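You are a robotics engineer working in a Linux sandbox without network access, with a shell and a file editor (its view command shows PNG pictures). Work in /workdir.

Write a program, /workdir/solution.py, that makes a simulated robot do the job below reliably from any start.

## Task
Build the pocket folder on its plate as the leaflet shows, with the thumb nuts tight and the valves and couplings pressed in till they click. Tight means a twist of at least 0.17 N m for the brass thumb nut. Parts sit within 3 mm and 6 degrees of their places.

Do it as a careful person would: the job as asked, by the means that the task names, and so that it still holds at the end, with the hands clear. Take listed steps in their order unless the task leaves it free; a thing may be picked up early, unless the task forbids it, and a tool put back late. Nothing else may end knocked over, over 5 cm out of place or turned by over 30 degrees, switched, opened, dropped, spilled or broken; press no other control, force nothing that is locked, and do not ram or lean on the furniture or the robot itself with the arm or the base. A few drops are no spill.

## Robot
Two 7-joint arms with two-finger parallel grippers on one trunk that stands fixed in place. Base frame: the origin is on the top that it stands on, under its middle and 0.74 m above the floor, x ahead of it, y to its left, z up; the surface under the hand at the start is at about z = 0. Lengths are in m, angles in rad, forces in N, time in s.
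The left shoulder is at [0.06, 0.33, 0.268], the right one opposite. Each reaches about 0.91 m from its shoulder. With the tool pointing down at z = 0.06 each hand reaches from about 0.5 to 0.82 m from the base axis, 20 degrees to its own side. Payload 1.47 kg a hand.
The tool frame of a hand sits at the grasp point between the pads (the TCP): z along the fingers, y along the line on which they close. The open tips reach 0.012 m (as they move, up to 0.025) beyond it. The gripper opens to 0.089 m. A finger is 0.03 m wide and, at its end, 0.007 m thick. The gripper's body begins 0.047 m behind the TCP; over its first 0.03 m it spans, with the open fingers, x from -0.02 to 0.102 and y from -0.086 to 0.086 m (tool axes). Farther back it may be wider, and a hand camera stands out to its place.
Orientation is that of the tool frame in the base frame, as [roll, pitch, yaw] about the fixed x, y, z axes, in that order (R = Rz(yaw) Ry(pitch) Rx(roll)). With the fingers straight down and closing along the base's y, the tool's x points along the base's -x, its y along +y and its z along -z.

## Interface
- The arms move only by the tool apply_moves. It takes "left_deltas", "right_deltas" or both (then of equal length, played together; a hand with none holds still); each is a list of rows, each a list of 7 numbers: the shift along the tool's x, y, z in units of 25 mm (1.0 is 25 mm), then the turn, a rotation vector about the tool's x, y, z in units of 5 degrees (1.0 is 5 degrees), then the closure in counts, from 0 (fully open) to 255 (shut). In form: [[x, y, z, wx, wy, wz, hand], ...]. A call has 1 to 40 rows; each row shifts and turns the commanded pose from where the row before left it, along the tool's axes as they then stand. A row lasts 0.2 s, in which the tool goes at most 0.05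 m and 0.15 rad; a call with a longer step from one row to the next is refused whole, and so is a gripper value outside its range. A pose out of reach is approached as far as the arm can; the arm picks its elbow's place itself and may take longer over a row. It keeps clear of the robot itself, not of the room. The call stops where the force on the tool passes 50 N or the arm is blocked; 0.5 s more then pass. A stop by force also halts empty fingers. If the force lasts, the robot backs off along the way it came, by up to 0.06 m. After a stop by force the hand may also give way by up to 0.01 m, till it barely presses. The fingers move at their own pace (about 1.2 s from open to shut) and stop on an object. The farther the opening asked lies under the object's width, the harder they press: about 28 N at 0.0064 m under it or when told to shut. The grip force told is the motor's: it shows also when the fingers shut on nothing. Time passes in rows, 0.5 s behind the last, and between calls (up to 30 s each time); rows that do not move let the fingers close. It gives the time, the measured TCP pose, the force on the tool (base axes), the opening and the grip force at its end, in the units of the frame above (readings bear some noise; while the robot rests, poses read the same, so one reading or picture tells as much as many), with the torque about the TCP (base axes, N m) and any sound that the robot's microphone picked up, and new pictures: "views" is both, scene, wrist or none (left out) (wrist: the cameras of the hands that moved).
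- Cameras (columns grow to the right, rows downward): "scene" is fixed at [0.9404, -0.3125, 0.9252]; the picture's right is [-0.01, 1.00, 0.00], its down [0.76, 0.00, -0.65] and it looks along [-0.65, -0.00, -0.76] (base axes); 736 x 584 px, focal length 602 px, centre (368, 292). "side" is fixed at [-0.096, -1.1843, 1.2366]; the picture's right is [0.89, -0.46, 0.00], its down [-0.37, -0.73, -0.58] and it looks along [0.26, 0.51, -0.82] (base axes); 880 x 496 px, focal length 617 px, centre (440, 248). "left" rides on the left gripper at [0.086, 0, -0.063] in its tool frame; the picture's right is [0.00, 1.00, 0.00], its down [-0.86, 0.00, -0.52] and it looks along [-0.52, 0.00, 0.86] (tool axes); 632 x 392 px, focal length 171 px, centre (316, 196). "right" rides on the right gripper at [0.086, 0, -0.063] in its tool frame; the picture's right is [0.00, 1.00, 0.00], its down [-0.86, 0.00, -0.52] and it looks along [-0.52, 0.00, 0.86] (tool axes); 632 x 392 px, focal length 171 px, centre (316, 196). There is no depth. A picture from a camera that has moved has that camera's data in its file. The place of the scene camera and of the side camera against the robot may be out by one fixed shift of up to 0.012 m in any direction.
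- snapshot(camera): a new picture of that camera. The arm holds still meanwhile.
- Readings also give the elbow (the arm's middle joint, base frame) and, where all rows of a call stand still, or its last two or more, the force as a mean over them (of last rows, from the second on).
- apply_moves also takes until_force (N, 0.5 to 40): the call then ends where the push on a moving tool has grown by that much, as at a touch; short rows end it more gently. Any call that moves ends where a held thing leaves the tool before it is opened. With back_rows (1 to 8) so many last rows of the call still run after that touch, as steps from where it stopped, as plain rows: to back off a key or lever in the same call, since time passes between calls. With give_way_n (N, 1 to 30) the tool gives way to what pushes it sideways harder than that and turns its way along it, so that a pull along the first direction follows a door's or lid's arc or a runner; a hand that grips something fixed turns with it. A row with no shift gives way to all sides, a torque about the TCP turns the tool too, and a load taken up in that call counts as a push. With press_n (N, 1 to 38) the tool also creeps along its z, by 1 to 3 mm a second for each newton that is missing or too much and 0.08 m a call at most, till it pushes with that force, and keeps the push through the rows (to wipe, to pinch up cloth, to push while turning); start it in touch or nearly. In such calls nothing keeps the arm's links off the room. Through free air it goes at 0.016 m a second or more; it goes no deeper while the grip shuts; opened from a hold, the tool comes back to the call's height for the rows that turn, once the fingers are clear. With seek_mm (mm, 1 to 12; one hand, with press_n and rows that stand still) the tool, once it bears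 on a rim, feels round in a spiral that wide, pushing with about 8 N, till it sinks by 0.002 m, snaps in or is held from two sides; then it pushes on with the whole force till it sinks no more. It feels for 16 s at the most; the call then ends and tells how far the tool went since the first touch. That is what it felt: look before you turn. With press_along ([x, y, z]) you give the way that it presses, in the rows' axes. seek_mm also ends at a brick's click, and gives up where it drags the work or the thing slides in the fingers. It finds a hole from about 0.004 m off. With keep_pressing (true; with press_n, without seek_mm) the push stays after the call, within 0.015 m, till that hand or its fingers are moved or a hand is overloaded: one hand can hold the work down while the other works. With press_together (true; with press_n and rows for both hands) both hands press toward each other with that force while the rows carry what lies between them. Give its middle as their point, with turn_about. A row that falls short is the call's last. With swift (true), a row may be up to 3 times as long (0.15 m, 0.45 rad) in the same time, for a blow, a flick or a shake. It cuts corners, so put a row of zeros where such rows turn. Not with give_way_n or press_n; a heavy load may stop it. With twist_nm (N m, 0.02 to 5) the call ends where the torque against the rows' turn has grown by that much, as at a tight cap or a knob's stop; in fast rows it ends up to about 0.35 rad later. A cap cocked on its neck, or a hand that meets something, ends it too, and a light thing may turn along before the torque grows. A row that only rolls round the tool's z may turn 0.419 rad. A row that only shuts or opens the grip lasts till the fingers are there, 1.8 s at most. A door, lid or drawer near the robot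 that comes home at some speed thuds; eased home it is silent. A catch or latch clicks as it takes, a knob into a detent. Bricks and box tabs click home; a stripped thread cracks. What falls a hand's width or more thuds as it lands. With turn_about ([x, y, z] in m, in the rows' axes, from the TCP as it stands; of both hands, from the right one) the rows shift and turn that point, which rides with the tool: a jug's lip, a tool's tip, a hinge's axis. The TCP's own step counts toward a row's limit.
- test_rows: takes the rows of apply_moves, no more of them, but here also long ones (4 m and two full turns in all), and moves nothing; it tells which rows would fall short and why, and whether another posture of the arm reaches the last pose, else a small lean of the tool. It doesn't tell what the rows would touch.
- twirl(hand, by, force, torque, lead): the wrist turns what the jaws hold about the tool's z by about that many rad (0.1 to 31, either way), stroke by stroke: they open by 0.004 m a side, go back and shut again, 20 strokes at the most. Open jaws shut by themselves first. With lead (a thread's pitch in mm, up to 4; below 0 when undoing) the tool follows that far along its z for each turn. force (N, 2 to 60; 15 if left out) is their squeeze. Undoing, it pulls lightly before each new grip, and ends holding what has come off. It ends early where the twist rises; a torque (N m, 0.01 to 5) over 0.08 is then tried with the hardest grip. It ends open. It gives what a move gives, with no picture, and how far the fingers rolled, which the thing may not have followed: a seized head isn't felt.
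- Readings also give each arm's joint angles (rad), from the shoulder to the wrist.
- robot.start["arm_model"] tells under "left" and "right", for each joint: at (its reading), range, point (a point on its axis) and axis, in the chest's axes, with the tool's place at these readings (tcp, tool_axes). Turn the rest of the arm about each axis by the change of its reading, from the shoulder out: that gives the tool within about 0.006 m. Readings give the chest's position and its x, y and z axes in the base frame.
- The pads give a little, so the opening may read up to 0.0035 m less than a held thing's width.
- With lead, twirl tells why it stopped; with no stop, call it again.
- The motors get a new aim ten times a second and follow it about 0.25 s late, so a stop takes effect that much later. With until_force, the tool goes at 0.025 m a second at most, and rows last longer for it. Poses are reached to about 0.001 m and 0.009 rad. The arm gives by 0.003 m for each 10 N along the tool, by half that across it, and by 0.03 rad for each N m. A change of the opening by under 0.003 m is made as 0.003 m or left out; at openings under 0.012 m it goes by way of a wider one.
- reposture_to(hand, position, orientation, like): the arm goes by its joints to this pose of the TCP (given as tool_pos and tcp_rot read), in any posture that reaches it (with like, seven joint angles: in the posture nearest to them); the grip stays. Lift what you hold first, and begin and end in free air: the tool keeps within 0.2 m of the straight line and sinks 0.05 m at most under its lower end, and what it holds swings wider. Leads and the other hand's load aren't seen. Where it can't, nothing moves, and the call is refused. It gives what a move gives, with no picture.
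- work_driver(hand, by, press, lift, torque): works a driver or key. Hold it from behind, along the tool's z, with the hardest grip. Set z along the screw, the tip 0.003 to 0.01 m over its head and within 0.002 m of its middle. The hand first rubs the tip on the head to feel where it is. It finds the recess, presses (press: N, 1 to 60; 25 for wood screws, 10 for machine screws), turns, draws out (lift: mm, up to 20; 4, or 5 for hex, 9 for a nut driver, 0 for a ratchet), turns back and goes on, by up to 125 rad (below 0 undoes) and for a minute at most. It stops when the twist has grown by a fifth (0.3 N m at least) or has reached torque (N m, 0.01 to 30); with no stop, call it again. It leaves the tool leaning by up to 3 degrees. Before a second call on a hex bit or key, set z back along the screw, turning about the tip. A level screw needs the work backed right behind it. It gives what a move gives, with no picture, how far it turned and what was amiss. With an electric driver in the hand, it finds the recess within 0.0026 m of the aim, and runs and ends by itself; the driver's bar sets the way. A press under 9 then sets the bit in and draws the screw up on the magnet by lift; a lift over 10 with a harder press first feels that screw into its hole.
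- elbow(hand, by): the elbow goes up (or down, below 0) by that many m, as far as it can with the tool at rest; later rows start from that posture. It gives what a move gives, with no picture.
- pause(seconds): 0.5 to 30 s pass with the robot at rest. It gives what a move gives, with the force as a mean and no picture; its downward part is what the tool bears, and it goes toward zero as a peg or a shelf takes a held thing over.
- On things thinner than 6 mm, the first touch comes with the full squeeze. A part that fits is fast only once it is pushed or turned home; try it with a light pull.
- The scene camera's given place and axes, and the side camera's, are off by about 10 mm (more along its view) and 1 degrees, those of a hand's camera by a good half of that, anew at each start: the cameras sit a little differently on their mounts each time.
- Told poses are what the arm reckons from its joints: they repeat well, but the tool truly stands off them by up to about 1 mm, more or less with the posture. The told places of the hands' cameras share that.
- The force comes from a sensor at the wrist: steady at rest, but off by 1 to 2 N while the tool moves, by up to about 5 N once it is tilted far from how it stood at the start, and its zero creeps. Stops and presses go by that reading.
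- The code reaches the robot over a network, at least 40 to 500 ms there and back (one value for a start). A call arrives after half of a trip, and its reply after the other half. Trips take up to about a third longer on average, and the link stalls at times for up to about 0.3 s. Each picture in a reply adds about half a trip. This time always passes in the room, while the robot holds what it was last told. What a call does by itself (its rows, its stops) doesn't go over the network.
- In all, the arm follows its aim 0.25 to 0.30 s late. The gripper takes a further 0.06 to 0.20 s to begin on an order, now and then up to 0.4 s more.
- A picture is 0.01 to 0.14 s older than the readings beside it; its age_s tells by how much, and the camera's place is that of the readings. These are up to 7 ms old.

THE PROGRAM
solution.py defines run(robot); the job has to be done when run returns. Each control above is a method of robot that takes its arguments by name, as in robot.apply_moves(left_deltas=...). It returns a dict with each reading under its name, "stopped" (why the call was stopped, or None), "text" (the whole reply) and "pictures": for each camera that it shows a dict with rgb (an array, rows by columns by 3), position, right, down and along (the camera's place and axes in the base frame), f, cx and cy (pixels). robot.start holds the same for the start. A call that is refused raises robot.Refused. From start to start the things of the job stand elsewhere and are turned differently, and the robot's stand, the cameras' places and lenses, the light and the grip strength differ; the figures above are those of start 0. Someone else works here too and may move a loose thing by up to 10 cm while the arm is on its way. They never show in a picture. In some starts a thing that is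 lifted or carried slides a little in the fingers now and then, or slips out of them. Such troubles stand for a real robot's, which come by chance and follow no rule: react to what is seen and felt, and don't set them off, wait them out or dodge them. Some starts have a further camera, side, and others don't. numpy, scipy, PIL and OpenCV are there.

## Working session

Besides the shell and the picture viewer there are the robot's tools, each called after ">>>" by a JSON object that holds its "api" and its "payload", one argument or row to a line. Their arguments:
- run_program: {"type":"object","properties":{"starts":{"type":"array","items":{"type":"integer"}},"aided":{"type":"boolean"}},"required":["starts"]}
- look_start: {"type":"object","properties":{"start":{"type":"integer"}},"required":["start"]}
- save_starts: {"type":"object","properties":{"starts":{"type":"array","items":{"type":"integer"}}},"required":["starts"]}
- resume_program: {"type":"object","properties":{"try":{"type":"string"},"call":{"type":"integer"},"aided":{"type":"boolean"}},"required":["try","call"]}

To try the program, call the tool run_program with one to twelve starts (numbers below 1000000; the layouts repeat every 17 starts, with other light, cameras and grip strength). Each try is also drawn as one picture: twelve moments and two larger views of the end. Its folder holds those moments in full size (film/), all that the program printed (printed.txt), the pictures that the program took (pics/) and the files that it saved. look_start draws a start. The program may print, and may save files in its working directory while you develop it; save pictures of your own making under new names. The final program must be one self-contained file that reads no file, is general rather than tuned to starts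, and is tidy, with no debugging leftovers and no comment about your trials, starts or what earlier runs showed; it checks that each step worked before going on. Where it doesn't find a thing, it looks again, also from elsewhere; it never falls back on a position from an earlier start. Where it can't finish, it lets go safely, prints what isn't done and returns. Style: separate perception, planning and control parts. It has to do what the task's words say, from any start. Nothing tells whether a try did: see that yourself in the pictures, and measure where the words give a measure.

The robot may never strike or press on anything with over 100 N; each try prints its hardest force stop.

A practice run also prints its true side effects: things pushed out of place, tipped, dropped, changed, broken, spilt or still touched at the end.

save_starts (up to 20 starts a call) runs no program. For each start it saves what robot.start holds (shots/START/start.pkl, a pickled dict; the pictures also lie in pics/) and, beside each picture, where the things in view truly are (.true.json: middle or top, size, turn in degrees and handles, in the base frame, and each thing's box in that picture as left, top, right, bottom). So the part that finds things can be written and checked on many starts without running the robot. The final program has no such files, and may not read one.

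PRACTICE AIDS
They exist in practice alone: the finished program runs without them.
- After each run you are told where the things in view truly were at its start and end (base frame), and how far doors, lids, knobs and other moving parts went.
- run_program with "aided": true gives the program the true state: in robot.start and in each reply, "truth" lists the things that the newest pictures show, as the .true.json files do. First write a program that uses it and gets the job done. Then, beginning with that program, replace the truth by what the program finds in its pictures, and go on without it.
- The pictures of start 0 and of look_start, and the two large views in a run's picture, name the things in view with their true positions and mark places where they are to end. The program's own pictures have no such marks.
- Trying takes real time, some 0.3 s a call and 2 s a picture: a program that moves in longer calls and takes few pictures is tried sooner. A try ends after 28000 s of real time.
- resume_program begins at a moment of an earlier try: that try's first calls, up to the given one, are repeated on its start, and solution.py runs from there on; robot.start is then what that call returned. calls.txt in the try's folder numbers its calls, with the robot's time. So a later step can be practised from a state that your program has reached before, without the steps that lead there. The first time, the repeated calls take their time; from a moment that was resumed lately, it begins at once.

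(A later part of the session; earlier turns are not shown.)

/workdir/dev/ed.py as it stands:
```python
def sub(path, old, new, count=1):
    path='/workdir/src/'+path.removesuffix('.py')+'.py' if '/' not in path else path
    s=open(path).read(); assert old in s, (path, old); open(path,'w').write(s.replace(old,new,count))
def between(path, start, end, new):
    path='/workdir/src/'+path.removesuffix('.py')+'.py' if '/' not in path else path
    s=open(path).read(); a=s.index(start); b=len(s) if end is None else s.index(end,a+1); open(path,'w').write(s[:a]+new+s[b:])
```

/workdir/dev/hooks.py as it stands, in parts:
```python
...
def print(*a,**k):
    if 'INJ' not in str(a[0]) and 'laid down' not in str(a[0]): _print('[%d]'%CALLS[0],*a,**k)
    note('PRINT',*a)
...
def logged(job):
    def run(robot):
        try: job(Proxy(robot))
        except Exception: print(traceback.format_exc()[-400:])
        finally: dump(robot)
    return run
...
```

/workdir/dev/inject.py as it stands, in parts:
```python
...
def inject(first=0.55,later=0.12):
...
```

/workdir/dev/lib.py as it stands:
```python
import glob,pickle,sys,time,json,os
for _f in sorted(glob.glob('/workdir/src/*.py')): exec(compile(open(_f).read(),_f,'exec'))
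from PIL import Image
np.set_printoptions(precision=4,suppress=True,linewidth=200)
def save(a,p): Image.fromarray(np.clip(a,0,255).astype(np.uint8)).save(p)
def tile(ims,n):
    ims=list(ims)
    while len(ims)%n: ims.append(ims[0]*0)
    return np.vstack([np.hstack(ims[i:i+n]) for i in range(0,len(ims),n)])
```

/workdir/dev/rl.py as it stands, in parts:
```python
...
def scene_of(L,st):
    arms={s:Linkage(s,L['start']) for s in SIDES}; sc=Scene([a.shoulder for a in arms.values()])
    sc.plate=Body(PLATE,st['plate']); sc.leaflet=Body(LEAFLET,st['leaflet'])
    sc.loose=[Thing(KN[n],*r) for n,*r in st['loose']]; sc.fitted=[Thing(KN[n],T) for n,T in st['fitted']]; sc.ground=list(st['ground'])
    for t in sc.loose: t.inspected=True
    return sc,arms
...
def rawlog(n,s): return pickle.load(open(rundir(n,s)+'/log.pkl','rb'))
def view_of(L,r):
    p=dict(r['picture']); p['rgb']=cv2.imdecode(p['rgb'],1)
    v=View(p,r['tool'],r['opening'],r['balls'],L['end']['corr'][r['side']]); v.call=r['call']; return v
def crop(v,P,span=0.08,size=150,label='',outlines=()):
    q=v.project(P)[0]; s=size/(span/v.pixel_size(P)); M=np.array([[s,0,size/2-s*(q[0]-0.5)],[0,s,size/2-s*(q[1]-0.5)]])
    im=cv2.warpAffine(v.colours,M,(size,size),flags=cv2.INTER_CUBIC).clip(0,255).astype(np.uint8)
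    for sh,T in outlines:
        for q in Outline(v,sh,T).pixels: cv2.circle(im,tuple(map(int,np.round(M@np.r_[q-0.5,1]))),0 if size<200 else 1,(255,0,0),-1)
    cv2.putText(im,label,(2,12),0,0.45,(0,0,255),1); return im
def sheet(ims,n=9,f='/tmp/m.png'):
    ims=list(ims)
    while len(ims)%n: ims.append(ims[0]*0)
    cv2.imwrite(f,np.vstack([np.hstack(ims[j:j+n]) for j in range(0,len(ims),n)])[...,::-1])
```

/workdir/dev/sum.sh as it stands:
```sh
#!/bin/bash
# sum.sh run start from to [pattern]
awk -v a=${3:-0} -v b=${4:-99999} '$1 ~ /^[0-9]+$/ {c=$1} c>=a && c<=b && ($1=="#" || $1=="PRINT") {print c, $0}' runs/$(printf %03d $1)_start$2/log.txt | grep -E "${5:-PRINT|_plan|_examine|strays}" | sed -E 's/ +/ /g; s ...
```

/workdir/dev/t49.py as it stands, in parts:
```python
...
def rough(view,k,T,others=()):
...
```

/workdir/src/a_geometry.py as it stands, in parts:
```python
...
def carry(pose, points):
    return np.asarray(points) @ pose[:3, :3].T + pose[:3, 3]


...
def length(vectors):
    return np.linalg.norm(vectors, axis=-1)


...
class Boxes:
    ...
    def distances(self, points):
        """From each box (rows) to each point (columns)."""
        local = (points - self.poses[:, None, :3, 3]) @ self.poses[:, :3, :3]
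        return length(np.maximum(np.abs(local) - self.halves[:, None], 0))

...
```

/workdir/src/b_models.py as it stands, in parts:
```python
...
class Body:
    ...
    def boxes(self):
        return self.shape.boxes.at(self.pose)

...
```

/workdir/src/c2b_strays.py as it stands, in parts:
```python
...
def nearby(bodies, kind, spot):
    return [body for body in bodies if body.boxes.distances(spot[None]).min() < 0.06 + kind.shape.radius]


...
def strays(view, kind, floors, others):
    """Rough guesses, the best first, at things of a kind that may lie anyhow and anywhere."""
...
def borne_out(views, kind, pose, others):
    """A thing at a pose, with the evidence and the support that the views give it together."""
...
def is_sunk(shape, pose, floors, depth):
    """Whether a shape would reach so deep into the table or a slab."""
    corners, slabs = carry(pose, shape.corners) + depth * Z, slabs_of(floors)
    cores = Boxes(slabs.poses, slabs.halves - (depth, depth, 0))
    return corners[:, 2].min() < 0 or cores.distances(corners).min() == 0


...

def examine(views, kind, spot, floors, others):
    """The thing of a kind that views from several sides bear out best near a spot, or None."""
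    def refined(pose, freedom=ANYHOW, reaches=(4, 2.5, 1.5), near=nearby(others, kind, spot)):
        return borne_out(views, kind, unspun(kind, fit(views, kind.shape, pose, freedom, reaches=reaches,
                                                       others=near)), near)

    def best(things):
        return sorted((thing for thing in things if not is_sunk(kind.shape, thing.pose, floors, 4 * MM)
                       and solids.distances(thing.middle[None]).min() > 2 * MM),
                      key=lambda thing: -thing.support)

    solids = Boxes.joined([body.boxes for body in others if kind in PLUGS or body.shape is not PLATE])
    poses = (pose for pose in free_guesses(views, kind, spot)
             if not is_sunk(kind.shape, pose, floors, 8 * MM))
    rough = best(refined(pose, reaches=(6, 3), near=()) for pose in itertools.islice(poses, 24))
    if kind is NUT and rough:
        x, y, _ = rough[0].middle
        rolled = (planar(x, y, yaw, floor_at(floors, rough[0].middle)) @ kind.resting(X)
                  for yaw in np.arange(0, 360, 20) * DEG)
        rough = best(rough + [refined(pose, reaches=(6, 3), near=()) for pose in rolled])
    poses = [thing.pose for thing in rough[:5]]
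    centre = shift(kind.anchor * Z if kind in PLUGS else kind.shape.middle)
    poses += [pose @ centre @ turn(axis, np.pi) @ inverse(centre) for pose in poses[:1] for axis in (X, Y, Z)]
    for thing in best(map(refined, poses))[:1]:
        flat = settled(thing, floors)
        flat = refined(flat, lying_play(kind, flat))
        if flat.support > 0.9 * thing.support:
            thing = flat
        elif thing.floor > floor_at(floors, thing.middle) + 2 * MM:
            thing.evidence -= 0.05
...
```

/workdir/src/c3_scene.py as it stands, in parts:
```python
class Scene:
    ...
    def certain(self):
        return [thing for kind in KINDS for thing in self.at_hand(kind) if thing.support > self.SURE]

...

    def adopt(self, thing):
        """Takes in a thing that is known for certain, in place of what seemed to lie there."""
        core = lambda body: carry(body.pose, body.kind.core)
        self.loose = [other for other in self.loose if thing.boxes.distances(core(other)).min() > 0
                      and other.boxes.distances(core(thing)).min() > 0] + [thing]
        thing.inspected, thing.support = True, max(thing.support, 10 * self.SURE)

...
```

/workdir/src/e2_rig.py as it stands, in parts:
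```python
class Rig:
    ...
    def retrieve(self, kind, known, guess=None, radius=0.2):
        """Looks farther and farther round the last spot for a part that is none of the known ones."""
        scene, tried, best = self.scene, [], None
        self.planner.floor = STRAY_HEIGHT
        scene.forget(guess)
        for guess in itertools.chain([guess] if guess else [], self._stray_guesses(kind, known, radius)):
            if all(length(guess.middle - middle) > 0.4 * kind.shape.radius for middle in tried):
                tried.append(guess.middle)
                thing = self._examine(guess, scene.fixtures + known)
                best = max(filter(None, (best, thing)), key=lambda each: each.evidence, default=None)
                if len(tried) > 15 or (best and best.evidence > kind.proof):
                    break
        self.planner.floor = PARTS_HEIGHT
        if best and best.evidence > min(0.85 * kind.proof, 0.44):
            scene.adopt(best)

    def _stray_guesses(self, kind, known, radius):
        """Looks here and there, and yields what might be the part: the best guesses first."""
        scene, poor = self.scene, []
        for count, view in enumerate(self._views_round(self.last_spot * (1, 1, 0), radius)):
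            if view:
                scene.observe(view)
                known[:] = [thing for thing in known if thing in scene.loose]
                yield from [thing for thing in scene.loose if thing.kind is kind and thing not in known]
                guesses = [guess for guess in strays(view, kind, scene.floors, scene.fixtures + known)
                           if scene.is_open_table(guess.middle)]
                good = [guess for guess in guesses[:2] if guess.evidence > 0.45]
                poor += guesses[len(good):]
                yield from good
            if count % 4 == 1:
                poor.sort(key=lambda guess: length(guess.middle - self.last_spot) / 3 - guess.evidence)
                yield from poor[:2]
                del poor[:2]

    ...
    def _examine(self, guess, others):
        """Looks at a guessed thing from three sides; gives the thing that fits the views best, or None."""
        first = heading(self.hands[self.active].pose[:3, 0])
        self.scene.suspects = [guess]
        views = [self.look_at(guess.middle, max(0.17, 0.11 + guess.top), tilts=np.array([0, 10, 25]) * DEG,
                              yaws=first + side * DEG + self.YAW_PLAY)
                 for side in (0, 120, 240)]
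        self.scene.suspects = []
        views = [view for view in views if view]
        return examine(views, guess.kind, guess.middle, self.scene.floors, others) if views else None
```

View /tmp/m.png

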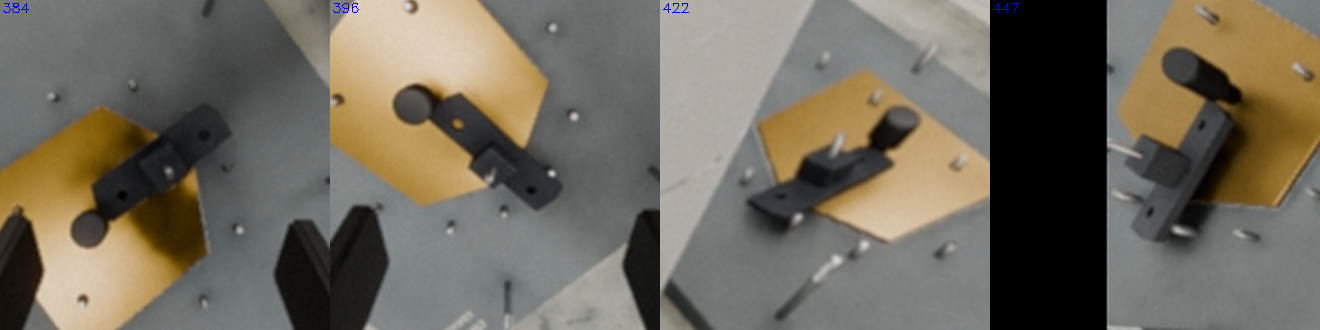

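```bash
cd /workdir; cat dev/hooks.py | head -120; cat dev/t78.py; cat dev/t59.py; ls -la data | tail -20
```

```text
# development only: logs calls and views
exec(open('/workdir/dev/lib.py').read())
import traceback,inspect,shutil
LOG=dict(views=[],marks=[]); CALLS=[int(os.environ.get('CALL0',0))]; T0=time.time(); OUT=open('log.txt','w',buffering=1)
shutil.copytree('/workdir/src','src_used',dirs_exist_ok=True)
_print=print
def note(*a): _print(*a,file=OUT)
def print(*a,**k):
    if 'INJ' not in str(a[0]) and 'laid down' not in str(a[0]): _print('[%d]'%CALLS[0],*a,**k)
    note('PRINT',*a)
def who():
    f=sys._getframe(2); names=[]
    while f and len(names)<3:
        n=f.f_code.co_name
        if f.f_code.co_filename.startswith('/workdir/src') and not n.startswith(('_play','_note','<','move','_follow','go_by','picture','view','action')): names.append(n)
        f=f.f_back
    return '<'.join(names)
class Proxy:
    def __init__(s,r): s._r=r; s.start=r.start; s.Refused=r.Refused
    def __getattr__(s,n):
        f=getattr(s._r,n)
        def g(**k):
            CALLS[0]+=1
            try: o=f(**k)
            except s.Refused as e: CALLS[0]-=1; note(CALLS[0],'REFUSED',n,who(),str(e)[:30],np.round(k.get('position',0),3),np.round(k.get('like',0),2)); LOG.setdefault('refused',[]).append((k,RIGS[-1].postures,RIGS[-1].hands[k.get('hand','left')].opening)); raise
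            side=k.get('hand') or k.get('camera') or ('left' if 'left_deltas' in k else 'right')
            if 'truth' in o and o['truth']: LOG['truth']=o['truth']
            if n=='test_rows': return o
            if n=='snapshot': note(CALLS[0],'snap',side,who(),'view',len(LOG['views'])); return o
            extra=[l for l in o['text'].split('\n') if not l.startswith(('left_','right_','chest','clock','stops so far','hardest press')) and 'joints allow' not in l]
            note('%d %.0fs %s %s %s'%(CALLS[0],o['clock'],side[0],n[:5],who()),np.round(np.array(o[side+'_tool_pos'])*1000,1),'F',o[side+'_contact_force'],'T',o[side+'_torque'],'w',o[side+'_grip_width'],*[e[:200] for e in extra],*(['q',o[side+'_joint angles']] if n[:5]=='repos' or 'roll' in who() else []))
            LOG['clock']=o['clock']
            return o
        return g
_view=Rig.view; _init=View.__init__
def init(s,picture,tool,opening,balls,correction):
    _init(s,picture,tool,opening,balls,correction); p=dict(picture); p['rgb']=cv2.imencode('.png',picture['rgb'])[1]; s.raw=dict(call=CALLS[0],picture=p,tool=tool,opening=opening,balls=balls)
View.__init__=init
def view(s,hand):
    v=_view(s,hand); v.raw.update(side=hand.side,tag=who(),held=hand.held and (hand.held.kind.name,hand.held.pose.copy()),state=state(s),truth=LOG.get('truth'),joints=s.postures); LOG['views'].append(v.raw); return v
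Rig.view=view
def state(rig):
    sc=rig.scene; return dict(plate=sc.plate and sc.plate.pose,leaflet=sc.leaflet and sc.leaflet.pose,loose=[(t.kind.name,t.pose,t.evidence,t.pixel,t.support) for t in sc.loose],fitted=[(t.kind.name,t.pose) for t in sc.fitted],corr={k:h.correction for k,h in rig.hands.items()},ground=np.array(sc.ground))
RIGS=[]; _rinit=Rig.__init__
def rinit(s,robot): _rinit(s,robot); RIGS.append(s)
Rig.__init__=rinit
def spy(owner,name,show):
    f=owner[name] if isinstance(owner,dict) else inspect.getattr_static(owner,name); static=isinstance(f,staticmethod); f=f.__func__ if static else f
    def g(*a,**k):
        t=time.process_time(); r=f(*a,**k)
        try: note('   #',name,show(r,*a),*(['cpu %.1f'%(time.process_time()-t)] if time.process_time()-t>1 else []))
        except Exception as e: note('   # spy',name,repr(e))
        return r
    if isinstance(owner,dict): owner[name]=g
    else: setattr(owner,name,staticmethod(g) if static else g)
def six(a,b): return np.round(untwist(inverse(a)@b)/[MM,MM,MM,DEG,DEG,DEG],1)
def tdesc(p): return 'None' if not p else '%s %s c%.1f tilt%.0f op%.0f at %s'%(p.thing.kind.name,p.station.side,p.cost,np.degrees(np.arcsin(p.station.approach.pose[2,0])),(p.station.approach.opening-(p.grip.width if hasattr(p,'grip') else 0))/MM,np.round(p.thing.middle,3))
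exec(open('/workdir/dev/spies.py').read())
def dump(robot):
    sys.stdout.flush()
    LOG['start']={k:v for k,v in robot.start.items() if k!='pictures'}; LOG['end']=state(RIGS[-1]); LOG['mount']={k:h.mount for k,h in RIGS[-1].hands.items()}
    pickle.dump(LOG,open('log.pkl','wb')); print('fitted %d, clock %.0f cpu %.0f real %.0f views %d'%(len(LOG['end']['fitted']),LOG.get('clock',0),time.process_time(),time.time()-T0,len(LOG['views'])))
def logged(job):
    def run(robot):
        try: job(Proxy(robot))
        except Exception: print(traceback.format_exc()[-400:])
        finally: dump(robot)
    return run
def devjob(order):
    def job(robot):
        rig=Rig(robot); f=Fitter(rig); rig.find_fixtures(); rig.search(KINDS,rig.scene.plate.middle); done={}
        for name,kind,base,seat in order:
            try:
                if base is None or base in done:
                    done[name]=f.fit(kind,done[base] if base else rig.scene.plate,seat)
                    if kind is NUT: f.tighten(done[name])
            except (Setback,Hopeless) as e:
                print('STOP',name,e); f.clear_hands()
        for h in rig.hands.values(): rig.park(h)
    return logged(job)
ORDER=[('t',TEMPLATE,None,TEMPLATE_SEAT)]+[('b%d'%i,k,None,BAR_SEATS[i]) for k,i in ((LONG_BAR,0),(LONG_BAR,3),(SHORT_BAR,1),(SHORT_BAR,2))]+[('c%d'%i,CYLINDER,None,s) for i,s in enumerate(CYLINDER_SEATS)]+[('n%d'%i,NUT,None,s@NUT_SEAT) for i,s in enumerate(CYLINDER_SEATS)]+[('v%d'%i,VALVE,'c%d'%i,VALVE_SEAT) for i in range(4)]+[('m',MANIFOLD,None,MANIFOLD_SEAT),('r',RED_COUPLING,'m',RED_SEAT),('g',GREEN_COUPLING,'m',GREEN_SEAT)]
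def only(*names): return devjob([o for o in ORDER if o[0] in names])
KN={k.name:k for k in KINDS}
def resumed(folder,call,body):
    """Rebuilds the rig as it was at a call of an earlier try, then runs body(rig,fitter)."""
    CALLS[0]=call
    def job(robot):
        L=pickle.load(open('/workdir/runs/%s/log.pkl'%folder,'rb')); st=[v['state'] for v in L['views'] if v['call']<=call][-1]; held=[v['held'] for v in L['views'] if v['call']<=call][-1]
        start={**L['start'],**robot.start}; start['arm_model']=L['start']['arm_model']; start['pictures']={}
        for s in SIDES:
            c=frame(Rotation.from_euler('xyz',start[s+'_tcp_rot']).as_matrix(),start[s+'_tool_pos'])@L['mount'][s]
            start['pictures'][s]=dict(right=c[:3,0],down=c[:3,1],along=c[:3,2],position=c[:3,3])
        robot.start=start; rig=Rig(robot); sc=rig.scene
        sc.plate=Body(PLATE,st['plate']); rig.planner.choose_parking(); rig.planner.floor=PARTS_HEIGHT; sc.leaflet=Body(LEAFLET,st['leaflet'])
        sc.loose=[Thing(KN[n],*r) for n,*r in st['loose']]; sc.fitted=[Thing(KN[n],T) for n,T in st['fitted']]; sc.ground=list(st['ground'])
        for s,h in rig.hands.items(): h.correction=st['corr'][s]
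        rig.active=max(SIDES,key=lambda s:np.abs(rig.postures[s]-rig.planner.parked[s]).max()); h=rig.hands[rig.active]
        if held and start[h.side+'_gripper_force']>8 and h.opening>0.005: h.held=Thing(KN[held[0]],held[1]); h.held_width=h.opening; h.asked=h.opening-h.SQUEEZE
        body(rig,Fitter(rig))
    return logged(job)
exec(open('/workdir/dev/t59.py').read().split("if __name__")[0])
half=int(sys.argv[1]); out=[]
idx=[i for i,o in enumerate(E) if o['e1']>0.8*KN[o['kind']].proof and o['run'][:3]>='045']
for i in idx[half::2]:
    o=E[i]; V,sc,k,others=load(o); others=sc.fixtures+[t for t in sc.certain() if t.kind is not k or length(t.middle-o['spot'])>0.025]
    t=examine(V,k,o['spot'],sc.floors,others)
    if t:
        near=nearby(others,k,o['spot'])
        out.append((i,o['run'],o['call'],k.name,t.evidence,np.mean([Outline(v,k.shape,t.pose,near).share for v in V]),np.mean([Outline(v,k.shape,t.pose,near).weakest_half() for v in V]),t.pose,t.middle))
pickle.dump(out,open('/tmp/ex%d.pkl'%half,'wb'))
exec(open('/workdir/dev/rl.py').read())
E=pickle.load(open('/workdir/data/exams.pkl','rb'))
def load(o):
    V=[View({**p,'rgb':cv2.imdecode(p['rgb'],1)},*a) for p,*a in o['views']]
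    sc,_=scene_of(o,o['state']); k=KN[o['kind']]
    return V,sc,k,sc.fixtures+[t for t in sc.certain() if length(t.middle-o['spot'])>0.025]
def tile(v,k,T,size=150):
    c=carry(T,k.shape.middle); p=v.project(c)[0]; s=size/(3.2*k.shape.radius/v.pixel_size(c)); M=np.array([[s,0,size/2-s*(p[0]-0.5)],[0,s,size/2-s*(p[1]-0.5)]])
    im=cv2.warpAffine(v.colours,M,(size,size),flags=cv2.INTER_CUBIC).clip(0,255).astype(np.uint8)
    for q in Outline(v,k.shape,T).pixels: cv2.circle(im,tuple(map(int,np.round(M@np.r_[q-0.5,1]))),1,(255,0,0),-1)
    return im
def sheet(ims,n=9):
    while len(ims)%n: ims.append(ims[0]*0)
    cv2.imwrite('/tmp/m.png',np.vstack([np.hstack(ims[j:j+n]) for j in range(0,len(ims),n)])[...,::-1])
if __name__=='__main__':
    ims=[]
    for i,o in enumerate(E):
        if not eval(sys.argv[1]): continue
        V,sc,k,others=load(o); t=examine(V,k,o['spot'],sc.floors,others)
        print(i,o['run'][-12:],o['call'],k.name,'was %.2f'%o['e1'],t and 'ev %.2f %s floor %.1f'%(t.evidence,np.round(t.down,2),t.floor/MM))
        if t:
            T=[tile(v,k,t.pose) for v in V]; T+=[T[0]*0]*(3-len(T)); cv2.putText(T[0],'%d %.2f'%(i,t.evidence),(2,12),0,0.45,(0,0,255),1); ims+=T
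    sheet(ims)
-rw-r--r--  1 agent agent  21508725 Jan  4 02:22 v110.pkl
-rw-r--r--  1 agent agent     12126 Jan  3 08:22 valves.pkl
-rw-r--r--  1 agent agent     14653 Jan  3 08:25 valves2.pkl
-rw-r--r--  1 agent agent      9409 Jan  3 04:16 world17.pkl
-rw-r--r--  1 agent agent      9581 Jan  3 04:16 world18.pkl
-rw-r--r--  1 agent agent      9414 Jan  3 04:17 world19.pkl
-rw-r--r--  1 agent agent      8766 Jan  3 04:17 world20.pkl
-rw-r--r--  1 agent agent      9571 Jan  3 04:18 world21.pkl
-rw-r--r--  1 agent agent      9413 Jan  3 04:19 world22.pkl
-rw-r--r--  1 agent agent      7936 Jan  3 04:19 world23.pkl
-rw-r--r--  1 agent agent      8740 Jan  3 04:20 world24.pkl
-rw-r--r--  1 agent agent      8923 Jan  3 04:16 world25.pkl
-rw-r--r--  1 agent agent      9413 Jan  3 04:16 world26.pkl
-rw-r--r--  1 agent agent      9263 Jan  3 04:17 world27.pkl
-rw-r--r--  1 agent agent      9082 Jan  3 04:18 world28.pkl
-rw-r--r--  1 agent agent      9405 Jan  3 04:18 world29.pkl
-rw-r--r--  1 agent agent      9403 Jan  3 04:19 world30.pkl
-rw-r--r--  1 agent agent      9255 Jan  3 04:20 world31.pkl
-rw-r--r--  1 agent agent      9082 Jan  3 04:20 world32.pkl
-rw-r--r--  1 agent agent      9584 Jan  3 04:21 world33.pkl
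```

```bash
cd /workdir; cat dev/spies.py | grep -n examine; cat > /tmp/e.py <<'E'
exec(open('/workdir/dev/ed.py').read())
sub('c2b_strays','''def examine(views, kind, spot, floors, others):
    """The thing of a kind that views from several sides bear out best near a spot, or None."""
    def refined(pose, freedom=ANYHOW, reaches=(4, 2.5, 1.5), near=nearby(others, kind, spot)):
''','''def examine(views, guess, floors, others):
    """The thing that views from several sides bear out best at the place of a guess, or None."""
    kind, spot = guess.kind, guess.middle

    def refined(pose, freedom=ANYHOW, reaches=(4, 2.5, 1.5), near=nearby(others, kind, spot)):
''')
sub('c2b_strays','''    poses = [thing.pose for thing in rough[:5]]
''','''    poses = [thing.pose for thing in rough[:5]] + [guess.pose]
''')
sub('e2_rig','''examine(views, guess.kind, guess.middle, self.scene.floors, others)''','''examine(views, guess, self.scene.floors, others)''')
E
python /tmp/e.py
cat > /tmp/a.py <<'E'
exec(open('/workdir/dev/rl.py').read())
L=rawlog(48,170)
r=L['views'][73]; v=view_of(L,r); sc,arms=scene_of(L,r['state']); known=sc.certain()
g=strays(v,LONG_BAR,sc.floors,sc.fixtures+known)[0]
print(g.middle,g.down,g.floor)
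V=[view_of(L,L['views'][i]) for i in (74,75,76)]
t=examine(V,g,sc.floors,sc.fixtures+known)
print(t.middle,t.down,t.floor,t.evidence,t.support)
near=nearby(sc.fixtures+known,LONG_BAR,g.middle)
p=fit(V,LONG_BAR.shape,g.pose,ANYHOW,reaches=(4,2.5,1.5),others=near); u=borne_out(V,LONG_BAR,p,near)
print(u.middle,u.down,u.floor,u.evidence,u.support,is_sunk(LONG_BAR.shape,p,sc.floors,4*MM))
sheet([crop(v,g.middle,0.16,300,'',[(LONG_BAR.shape,t.pose)]) for v in V],3)
E
OMP_NUM_THREADS=1 python /tmp/a.py
```

```text
13:spy(Rig,'_examine',lambda r,s,g,o:'guess %s ev %.2f -> %s'%(np.round(g.middle,3),g.evidence,r and 'ev %.2f %s down %s floor %.1f'%(r.evidence,np.round(r.middle,3),np.round(r.down,2),r.floor/MM)))
[ 0.2954 -0.3055  0.0321] [ 0.0238  0.1778 -0.9838] 0.015140198901083354
[ 0.2951 -0.3048  0.0325] [ 0.0005  0.2378 -0.9713] 0.015992965475702316 0.6314439380856931 264.7081890912917
[ 0.2951 -0.3048  0.0325] [ 0.0005  0.2378 -0.9713] 0.015992965475702316 0.6314439380856931 264.7081890912917 False
```

View /tmp/m.png

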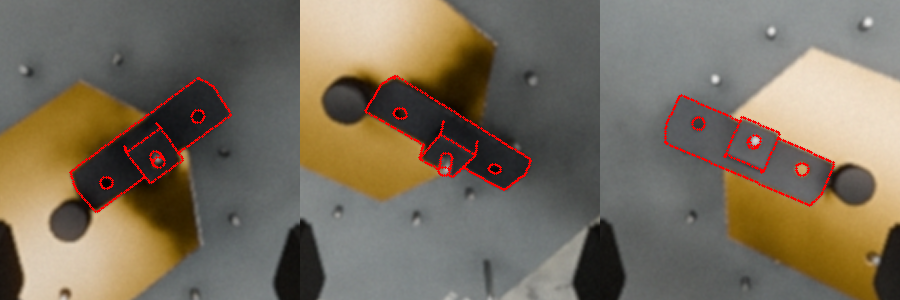

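```bash
cd /workdir; W=170 dev/sum.sh 48 176 810 1700 "PRINT|_plan|_examine" | awk '{ if ($2=="_examine") { if (match($0,/-> ev \.[4-9]/)) print } else print }' | head -50; grep -n "def covers" -A8 src/c2_things.py; W=170 dev/sum.sh 48 172 0 9999 "PRINT|_plan|_examine" | awk '{ if ($2=="_examine") { if (match($0,/-> ev \.[4-9]/)) print } else print }' | head -70
```

```text
812 PRINT long bar: the fingers shut to 30.1 mm, not 28.0 mm
822 _examine guess [.317 .834 .012] ev .67 -> ev .56 [.319 .833 .032] down [-.05 -.1 -.99] floor 15.4 cpu 9.7
834 _examine guess [.291 .821 .019] ev .76 -> ev .53 [.293 .821 .032] down [. .11 -.99] floor 17.2 cpu 5.3
870 _examine guess [.293 .355 .029] ev .70 -> ev .71 [.293 .357 .03] down [-.02 1. -.] floor 15.2 cpu 7.1
870 _plan RELAY down [-. -. -1.] long bar left c6.1 tilt-37 op12 at [.293 .357 .03]
889 _plan long bar left c1.6 tilt-0 op12 at [.398 .644 .013]
907 _plan long bar left c3.6 tilt1 op12 at [.096 .573 .013]
921 PRINT long bar: INJP
933 _examine guess [.406 .287 .024] ev .49 -> ev .48 [.403 .301 .029] down [-.01 1. -.01] floor 14.7 cpu 5.3
954 _examine guess [.395 .319 .037] ev .45 -> ev .49 [.401 .3 .031] down [-. -1. .] floor 16.6 cpu 5.4
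966 _examine guess [.377 .297 .031] ev .70 -> ev .48 [.401 .301 .031] down [. 1. .] floor 17.0 cpu 5.5
983 _examine guess [.183 .41 .013] ev .65 -> ev .40 [.186 .424 .028] down [-. 1. -.03] floor 13.5 cpu 9.4
1042 _examine guess [.33 .503 .007] ev .43 -> ev .48 [.323 .504 .015] down [. .9 .44] floor 1.5 cpu 9.9
1115 _plan RELAY down [-. -. -1.] long bar left c3.9 tilt-30 op12 at [.401 .3 .031]
1124 PRINT long bar: the fingers shut to 15.5 mm, not 22.0 mm
1276 _examine guess [.402 .276 .026] ev .57 -> ev .45 [.388 .297 .031] down [.01 -1. .01] floor 16.2 cpu 5.2
1303 _plan RELAY down [-. -. -1.] long bar left c4.7 tilt52 op12 at [.388 .297 .031]
1311 PRINT long bar: the fingers shut to 14.3 mm, not 22.0 mm
1322 _examine guess [.388 .297 .031] ev .45 -> ev .50 [.371 .288 .027] down [.08 -.9 .42] floor 15.5 cpu 5.2
1334 _examine guess [.376 .34 .049] ev .54 -> ev .44 [.358 .346 .023] down [-. -.93 .37] floor 13.4 cpu 5.3
1346 _examine guess [.366 .282 .027] ev .49 -> ev .63 [.366 .282 .03] down [. 1. .01] floor 15.8 cpu 5.3
1346 _plan SHOVE long bar left c1.0 tilt0 op0 at [.366 .282 .03] cpu 3.5
1366 _examine guess [.368 .285 .033] ev .68 -> ev .71 [.367 .285 .031] down [. 1. .01] floor 16.5 cpu 5.1
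1366 _plan SHOVE long bar left c0.5 tilt0 op0 at [.367 .285 .031] cpu 3.2
1388 _examine guess [.371 .286 .026] ev .56 -> ev .72 [.369 .287 .031] down [-. 1. .02] floor 16.8 cpu 5.1
1388 _plan SHOVE long bar right c1.0 tilt0 op0 at [.369 .287 .031] cpu 2.7
1419 _examine guess [.358 .382 .028] ev .62 -> ev .40 [.357 .392 .033] down [-.01 .64 -.77] floor 13.4 cpu 5.3
1428 _examine guess [.375 .297 .028] ev .38 -> ev .72 [.373 .297 .03] down [-. 1. .01] floor 16.5 cpu 5.2
1428 _plan SHOVE long bar left c0.8 tilt0 op0 at [.373 .297 .03] cpu 2.7
1447 _examine guess [.393 .272 .033] ev .52 -> ev .73 [.392 .273 .031] down [-. 1. -.] floor 16.3 cpu 5.3
1447 _plan RELAY down [-. -. -1.] long bar left c8.5 tilt-30 op5 at [.392 .273 .031]
1467 _plan long bar left c1.5 tilt0 op12 at [.397 .643 .014]
1485 _plan short bar left c5.2 tilt-0 op12 at [.124 .78 .013]
1508 _plan short bar left c4.1 tilt-15 op12 at [.207 .591 .013]
1531 _plan manifold left c1.8 tilt15 op12 at [.306 .829 .011]
1544 PRINT manifold: INJ
1557 _examine guess [.556 .341 .012] ev .89 -> ev .77 [.556 .341 .011] down [-. -. 1.] floor .3 cpu 4.6
1567 _examine guess [.556 .341 .011] ev .77 -> ev .81 [.556 .34 .012] down [. . 1.] floor .5 cpu 4.5
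1628 _examine guess [.564 .376 .044] ev .62 -> ev .44 [.561 .352 .033] down [.03 -.9 .44] floor 13.1 cpu 5.4
1659 _examine guess [.548 .344 .05] ev .72 -> ev .49 [.558 .34 .015] down [-. -1. .] floor -.1 cpu 5.3
196:def covers(eye, body, thing):
197-    """Whether a body takes the place of a thing's core, as seen from the eye."""
198-    return body.hides(eye, carry(thing.pose, thing.kind.core)).sum() >= 2
199-
200-
201-def detect(view, fixtures, low=TableGrid.LOW, high=TableGrid.HIGH):
202-    """The loose things that a view shows within a rectangle of the table."""
203-    grid = TableGrid(2 * MM, 10 * MM, low, high)
204-    colours, known = view.from_above(grid)
178 _plan template left c0.8 tilt0 op12 at [.642 .349 .012]
201 PRINT template: INJ
213 _examine guess [.523 .164 .036] ev .89 -> ev .87 [.523 .164 .037] down [.15 -. -.99] floor 14.4 cpu 7.8
213 _plan template left c0.4 tilt0 op12 at [.523 .164 .037]
231 _plan long bar left c1.0 tilt0 op12 at [.487 .434 .013]
242 PRINT long bar: INJ
254 _examine guess [.454 .408 .014] ev .80 -> ev .74 [.454 .408 .014] down [-. . -1.] floor .2 cpu 8.7
254 _plan long bar left c0.9 tilt-0 op12 at [.316 .588 .013]
272 _plan long bar left c1.6 tilt-0 op12 at [.454 .408 .014]
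283 PRINT long bar: INJ
419 _examine guess [.438 .122 .029] ev .51 -> ev .42 [.416 .135 .03] down [.05 .98 .18] floor 15.7 cpu 8.9
453 _examine guess [.177 .207 .012] ev .49 -> ev .40 [.185 .206 .038] down [.33 -.94 -.1] floor 9.2 cpu 8.1
486 _examine guess [.4 .022 .025] ev .48 -> ev .43 [.417 .002 .019] down [-. .87 .49] floor 6.6 cpu 5.9
599 _examine guess [.446 .176 .026] ev .45 -> ev .62 [.434 .177 .038] down [.02 .62 -.79] floor 17.7 cpu 11.8
599 _plan RELAY down [-. -. -1.] long bar left c2.5 tilt-0 op12 at [.434 .177 .038] cpu 86.0
606 PRINT long bar: the left hand met something on its way
616 _examine guess [.434 .177 .038] ev .62 -> ev .46 [.431 .179 .039] down [.02 .34 -.94] floor 19.9 cpu 4.7
777 _examine guess [.399 .021 .022] ev .49 -> ev .41 [.417 .002 .019] down [. .86 .5] floor 6.5 cpu 6.1
837 _plan long bar right c1.9 tilt1 op12 at [.431 .179 .039]
855 PRINT long bar: the fingers shut to 30.0 mm, not 22.0 mm
877 _examine guess [.43 .178 .038] ev .46 -> ev .66 [.433 .177 .038] down [.04 .54 -.84] floor 17.4 cpu 11.7
877 _plan RELAY down [-. -. -1.] long bar left c2.3 tilt0 op12 at [.433 .177 .038] cpu 1.6
894 _plan long bar left c1.3 tilt-0 op12 at [.357 .564 .014]
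912 _plan short bar left c2.1 tilt-0 op12 at [.585 .478 .013]
924 PRINT short bar: INJ
940 _examine guess [.464 .308 .032] ev .41 -> ev .75 [.451 .304 .024] down [.59 -.26 .76] floor 13.5 cpu 6.8
940 _plan RELAY down [.6 -.3 -.7] short bar left c8.2 tilt-36 op12 at [.451 .304 .024]
963 PRINT short bar: it has been laid down and must be looked at anew
973 _examine guess [.366 .561 .014] ev .00 -> ev .73 [.354 .57 .014] down [-. . -1.] floor .2 cpu 6.7
973 _plan short bar left c1.6 tilt-0 op12 at [.354 .57 .014]
991 _plan short bar left c3.9 tilt15 op12 at [.24 .468 .013]
1002 PRINT short bar: INJ
1014 _examine guess [.281 .435 .014] ev .72 -> ev .70 [.281 .435 .014] down [-. -. -1.] floor .2 cpu 5.5
1014 _plan short bar left c3.7 tilt15 op12 at [.281 .435 .014]
1032 _plan manifold left c0.8 tilt0 op12 at [.524 .614 .011]
1043 PRINT manifold: INJ
1055 _examine guess [.553 .191 .023] ev .84 -> ev .73 [.549 .185 .029] down [. 1. .01] floor 13.6 cpu 5.3
1055 _plan RELAY down [1. -. -.] manifold left c3.8 tilt30 op12 at [.549 .185 .029] cpu 3.8
1072 PRINT manifold: it has been laid down and must be looked at anew
1081 _examine guess [.44 .589 .062] ev .00 -> ev .59 [.44 .589 .062] down [1. . .] floor -.1 cpu 8.9
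1081 _plan RELAY down [-. -. -1.] manifold left c4.2 tilt60 op12 at [.44 .589 .062]
1102 _plan manifold left c0.7 tilt0 op12 at [.46 .601 .011]
1114 PRINT manifold: INJ
1126 _examine guess [.479 .54 .011] ev .91 -> ev .86 [.479 .539 .011] down [. -. -1.] floor -.0 cpu 4.3
1126 _plan manifold left c0.4 tilt0 op12 at [.479 .539 .011]
1140 PRINT manifold: INJP
1152 _examine guess [.343 .192 .033] ev .89 -> ev .48 [.349 .198 .032] down [-.01 -1. .] floor 17.0 cpu 5.5
1293 _examine guess [.176 .211 .019] ev .51 -> ev .41 [.18 .221 .045] down [.28 -.94 .19] floor 12.5 cpu 7.8
1393 _plan RELAY down [1. -. -.] manifold left c4.5 tilt37 op12 at [.349 .198 .032] cpu 3.9
1411 PRINT manifold: it has been laid down and must be looked at anew
1420 _examine guess [.43 .606 .062] ev .00 -> ev .65 [.429 .605 .062] down [1. -. .] floor -.0 cpu 8.8
1420 _plan RELAY down [-. -. -1.] manifold left c3.7 tilt60 op12 at [.429 .605 .062]
1439 _plan manifold left c0.5 tilt0 op12 at [.461 .6 .011]
1459 PRINT fitted 6, clock 3256 cpu 870 real 3630 views 290
```

```bash
cd /workdir; cat > /tmp/e.py <<'E'
exec(open('/workdir/dev/ed.py').read())
sub('e2_rig','''        scene, tried, best = self.scene, [], None
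''','''        scene, tried, found = self.scene, [], []
''')
sub('e2_rig','''                best = max(filter(None, (best, thing)), key=lambda each: each.evidence, default=None)
                if len(tried) > 15 or (best and best.evidence > kind.proof):
                    break
        self.planner.floor = PARTS_HEIGHT
        if best and best.evidence > min(0.85 * kind.proof, 0.44):
            scene.adopt(best)
''','''                if thing and thing.evidence > min(0.85 * kind.proof, 0.44) and not scene.knows_better(thing):
                    found = [thing] if thing.evidence > kind.proof else found + [thing]
                if len(tried) > 15 or (found and found[0].evidence > kind.proof):
                    break
        self.planner.floor = PARTS_HEIGHT
        if found:
            scene.adopt(max(found, key=self._promise))

    def _promise(self, thing):
        """How likely a thing is the lost part: that seldom lies far from where it was last."""
        return thing.evidence - length(thing.middle - self.last_spot) / 3
''')
sub('e2_rig','''                poor.sort(key=lambda guess: length(guess.middle - self.last_spot) / 3 - guess.evidence)
''','''                poor.sort(key=self._promise, reverse=True)
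''')
sub('c3_scene','''    def adopt(self, thing):
        """Takes in a thing that is known for certain, in place of what seemed to lie there."""
        core = lambda body: carry(body.pose, body.kind.core)
        self.loose = [other for other in self.loose if thing.boxes.distances(core(other)).min() > 0
                      and other.boxes.distances(core(thing)).min() > 0] + [thing]
''','''    def rivals(self, thing):
        """The loose things that seem to lie in the same place as a thing."""
        return [other for other in self.loose if any(
            a.boxes.distances(carry(b.pose, b.kind.core)).min() == 0
            for a, b in ((thing, other), (other, thing)))]

    def knows_better(self, thing):
        """Whether what lies in a thing's place is borne out far better as one of another kind."""
        return any(other.kind is not thing.kind and other.evidence > thing.evidence + 0.15
                   for other in self.rivals(thing) if other in self.certain())

    def adopt(self, thing):
        """Takes in a thing that is known for certain, in place of what seemed to lie there."""
        rivals = self.rivals(thing)
        self.loose = [other for other in self.loose if other not in rivals] + [thing]
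''')
E
python /tmp/e.py; grep -n "def distances" -A8 src/a_geometry.py; sed -n 120,264p src/c2_things.py
cat > /tmp/a.py <<'E'
exec(open('/workdir/dev/rl.py').read())
L=rawlog(48,176)
for i,r in enumerate(L['views']):
    if 456<r['call']<480: print(r['call'],[(n,round(e,2),round(s)) for n,T,e,p,s in r['state']['loose'] if n=='manifold'])
E
OMP_NUM_THREADS=1 python /tmp/a.py
```

```text
149:    def distances(self, points):
150-        """From each box (rows) to each point (columns)."""
151-        local = (points - self.poses[:, None, :3, 3]) @ self.poses[:, :3, :3]
152-        return length(np.maximum(np.abs(local) - self.halves[:, None], 0))
153-
154-    def gaps(self, others, limit):
155-        """For each box the gap to the nearest of the others, below 0 where they cut."""
156-        gaps = np.full(len(self.poses), limit)
157-        centres, radii = self.poses[:, :3, 3], length(self.halves)
def right_way_round(view, plug, pose, others):
    """A plug's pose or its reverse.  A valve is judged by the edges that only one of the two shows."""
    def merit(pose, rival):
        outline = Outline(view, plug.shape, pose, others)
        if plug in COUPLINGS:
            return outline.evidence() + 0.1 * groove(view, plug, pose)
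        beyond = view.eye + 1.5 * (carry(pose, outline.local) - view.eye)
        own = ~Body(plug.shape, rival).hides(view.eye, beyond, view.pixel_size(place_of(pose)) / 2)
        weights = outline.weights[own]
        return np.sqrt(outline.snap(1).contrasts[own]) @ weights / (weights.sum() + 1e-9)

    reverse = fit([view], plug.shape, end_over_end(plug, pose), others=others)
    return pose if merit(pose, reverse) >= merit(reverse, pose) else reverse


def tells_ends_apart(view, plug, pose):
    """Whether a view shows a plug from the side with both its ends, and a coupling's groove."""
    ends = carry(pose, np.outer([-plug.entry, plug.shoulder + plug.entry], Z))
    return (abs(unit(view.eye - ends.mean(0)) @ pose[:3, 2]) < 0.55 and view.shows(ends).all()
            and (plug not in COUPLINGS or groove(view, plug, pose) > CLEAR_GROOVE))


# For the things that are mainly a box: the tone of a ring on their top, and points on that ring.
RINGS = {MANIFOLD: ("red", MANIFOLD.core), CYLINDER: ("brass", _ring(4.6, 33, 30) * MM)}


def look_alikes(kind, pose):
    """The other poses in which a thing that is mainly a box takes the same place; its reverse first."""
    box = shift(place_of(kind.shape.boxes.poses[0]))
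    rolls = np.arange(0, 360 * (kind in RINGS), 90 if kind is CYLINDER else 180) * DEG
    return [pose @ box @ turn(X, roll) @ turn(Z, yaw) @ inverse(box)
            for roll in rolls for yaw in (0, np.pi)][1:]


def likeness(view, kind, pose, others):
    """The evidence for a pose; more where the thing's ring shows in its place, less where it doesn't."""
    evidence = Outline(view, kind.shape, pose, others).evidence()
    if kind not in RINGS or unit(view.eye - carry(pose, kind.anchor)) @ pose[:3, 2] < 0.4:
        return evidence
    tone, ring = RINGS[kind]
    rings = np.array([carry(each, ring) for each in (pose, look_alikes(kind, pose)[0])])
    here, opposite = (TONES[tone][0](*view.colours_at(each).T).mean() for each in rings)
    return evidence + view.shows(rings).all() * 1.5 * np.clip(here - opposite - 0.06, -0.1, 0.1)


def by_its_marks(views, kind, pose, others, margin=0.0):
    """The same pose, or one that looks much alike where the thing's marks fit that better."""
    def merit(pose):
        return np.mean([likeness(view, kind, pose, others) for view in views])

    if kind in COUPLINGS and sum(groove(view, kind, pose) for view in views) < -CLEAR_GROOVE:
        return end_over_end(kind, pose)
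    rival = max((fit(views, kind.shape, each, others=others) for each in look_alikes(kind, pose)
                 if Body(kind.shape, each).floor > -6 * MM), key=merit, default=None)
    return pose if rival is None or merit(rival) < merit(pose) + margin else rival


def recognise(view, kind, poses, tones, others):
    """The thing that shows at one of the poses, or None."""
    if not poses:
        return None
    evidence, pose = best_fit(view, kind.shape, poses, freedom=lying_play(kind, poses[0]),
                              others=others)
    if kind in PLUGS and evidence > kind.chance:
        pose = right_way_round(view, kind, pose, others)
    outline = Outline(view, kind.shape, pose, others)
    thing = Thing(kind, pose, evidence, view.pixel_size(carry(pose, kind.anchor)),
                  outline.weights.sum() * (evidence - kind.chance))
    if kind in PLUGS and not tells_ends_apart(view, kind, pose):
        thing.inspected = False
    if evidence > kind.chance and outline.share > 0.55 \
            and any(stands_out(view, thing, tone, others) for tone in tones):
        return thing
    return None


def covers(eye, body, thing):
    """Whether a body takes the place of a thing's core, as seen from the eye."""
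    return body.hides(eye, carry(thing.pose, thing.kind.core)).sum() >= 2


def detect(view, fixtures, low=TableGrid.LOW, high=TableGrid.HIGH):
    """The loose things that a view shows within a rectangle of the table."""
    grid = TableGrid(2 * MM, 10 * MM, low, high)
    colours, known = view.from_above(grid)
    table = cv2.blur((is_bare(colours) & known).astype(np.float32), (75, 75)) \
        > 0.3 * cv2.blur(known.astype(np.float32), (75, 75))
    found = []
    for tone in TONES:
        spots = patches(colours, known & table, grid, TONES[tone])
        spots = spots[(view.pixel_size(spots) < 3.2 * MM) & (view.slant(spots) < 58 * DEG)]
        others = fixtures + [thing for thing in found if thing.evidence > thing.kind.chance + 0.12]
        for body in others:
            spots = spots[~body.hides(view.eye, spots - 3 * MM * Z, 1.5 * MM)]
        for spot, kind in itertools.product(spots[:10], KINDS):
            if tone in kind.tones:
                thing = recognise(view, kind, guesses(view, kind, spot, kind.down), [tone], others)
                found += [thing] if thing else []
    kept = []
    for thing in sorted(found, key=lambda thing: -thing.support):
        if not any(covers(view.eye, body, thing) for body in kept + fixtures) \
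                and not any(covers(view.eye, thing, other) for other in kept):
            kept.append(thing)
    return kept


def measure_in_hand(view, held):
    """The pose of a held thing in the tool's frame; it may have slid or swung between the pads.

    A picture doesn't tell how far off a small round thing is, so that may only slide along its axis.
    """
    small = held.kind.is_round
    axes = shift(carry(held.pose, held.kind.centre) * small) @ turn(Y, np.arctan2(*held.pose[[0, 2], 2]))

    def refined(start, along, swing):
        freedom = np.repeat([MM, DEG], 3) * (0.1 if small else along, 0.2, along, 0.2, swing, 0.4)
        pose = fit([view], held.shape, view.tool @ start, freedom, view.tool @ axes)
        swung = length(np.cross(pose[:3, 2], (view.tool @ held.pose)[:3, 2]))
        return Outline(view, held.shape, pose).evidence() - 0.4 * swung * small, inverse(view.tool) @ pose

    slips = [(0, 0, 0), (0, 4, 0), (0, -4, 0), (0, 8, 0), (0, 0, 12), (0, 0, -12), (4, 0, 0), (-4, 0, 0)]
    starts = [axes @ shift((x * MM, 0, z * MM)) @ turn(Y, swing * DEG) @ inverse(axes) @ held.pose
              for x, z, swing in slips if not (x and small)]
    if held.kind is VALVE:
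        starts.append(end_over_end(held.kind, held.pose))
    evidence, pose = refined(held.pose, 0.4, 0.5)
    best, slid = max((refined(start, 3, 8) for start in starts), key=lambda pair: pair[0])
    if best > evidence + 0.06:
        evidence, pose = best, slid
    if held.kind in COUPLINGS and groove(view, held.kind, view.tool @ pose) < -CLEAR_GROOVE:
        pose = end_over_end(held.kind, pose)
    return evidence, pose


def measure_seated(view, body, others):
    """The pose of a body that sits on its pins, where it has a little play."""
    play = np.array([0.7 * MM, 0.7 * MM, 0.1 * MM, 0.05 * DEG, 0.05 * DEG, 0.7 * DEG])
    return fit([view], body.shape, body.pose, play, others=others, reaches=(2.5, 1.5))


def stands_at(view, thing, others, rivals):
    """Whether a view bears out a thing's pose, and not one of the rival poses much better."""
    evidences = [likeness(view, thing.kind, measure_seated(view, Body(thing.shape, pose), others), others)
                 for pose in [thing.pose] + rivals + look_alikes(thing.kind, thing.pose)]
    return evidences[0] > max(0.7 * thing.kind.chance, max(evidences) - 0.06)
459 [('manifold', np.float64(0.89), 469)]
462 [('manifold', np.float64(0.89), 469)]
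465 [('manifold', np.float64(0.89), 469)]
468 [('manifold', np.float64(0.86), 584)]
471 [('manifold', np.float64(0.86), 584)]
474 [('manifold', np.float64(0.86), 584)]
478 [('manifold', np.float64(0.86), 584)]
```

```bash
cd /workdir; awk 'length>110' src/*.py; cp -r src bak/src19; cat dev/inject.py; cat > solution.py <<'E'
exec(open('/workdir/dev/hooks.py').read())
exec(open('/workdir/dev/inject.py').read()); inject(0.12,0.03)
run=logged(run)
E
```

```text
# development only: lets parts fall on purpose while they are carried
def inject(first=0.55,later=0.12):
    go=Hand.go_by_joints; grasp=Hand.grasp; fit_=Fitter.fit; S=dict(n=0,armed=False,rnd=None)
    def f(s,*a): S['n']=0; S['rnd']=S['rnd'] or np.random.default_rng(int(abs(s.scene.plate.pose[0,3])*1e6)); return fit_(s,*a)
    def g(s,*a): grasp(s,*a); S['armed']=S['rnd'].random()<(later if S['n'] else first); S['n']+=1
    def h(s,joints):
        if not (s.held and S['armed']): return go(s,joints)
        rnd=S['rnd']; way=place_of(s.arm.tool(joints)[0])-place_of(s.pose); go(s,s.joints+rnd.uniform(0.05,0.95)*(joints-s.joints)); S['armed']=False
        step=unit(way*(1,1,0))*rnd.uniform(0.002,0.016); row=np.r_[step@s.aim[:3,:3]/0.025,0,0,0]; shut=255*(1-s.asked/FULL_OPENING); op=s.held_width+3*MM; name=s.held.kind.name; s.held=None; s.asked=op
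        s._note(s.robot.apply_moves(**{s.side+'_deltas':[[*row,shut]]+[[*row,255*(1-op/FULL_OPENING)]]*3}))
        raise Lost('INJ')
    Hand.go_by_joints,Hand.grasp,Fitter.fit=h,g,f
def inject_on_plate(odds):
    line_up=Fitter._line_up; fit_=Fitter.fit; S=dict(armed=False,rnd=None)
    def f(s,kind,*a):
        S['rnd']=S['rnd'] or np.random.default_rng(int(abs(s.scene.plate.pose[0,3])*1e6)); S['armed']=S['rnd'].random()<odds.get(kind.name.split()[-1],0); return fit_(s,kind,*a)
    def g(s,hand,goal,base=None):
        if not (base and S['armed']): return line_up(s,hand,goal,base)
        S['armed']=False; rnd=S['rnd']; s.rig.lift(hand)
        way=(carry(s.scene.plate.pose,(rnd.uniform(-0.09,0.11),rnd.uniform(-0.11,0.11),0))-place_of(hand.pose))*(1,1,0); way*=min(1,0.11/length(way))
        hand.move(shift(way)@hand.aim)
        step=unit(way)*rnd.uniform(0.001,0.008); row=np.r_[step@hand.aim[:3,:3]/0.025,0,0,0]; shut=255*(1-hand.asked/FULL_OPENING); op=hand.held_width+3*MM; name=hand.held.kind.name; hand.held=None; hand.asked=op
        hand._note(hand.robot.apply_moves(**{hand.side+'_deltas':[[*row,shut]]+[[*row,255*(1-op/FULL_OPENING)]]*3}))
        raise Lost('INJP')
    Fitter._line_up,Fitter.fit=g,f
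```

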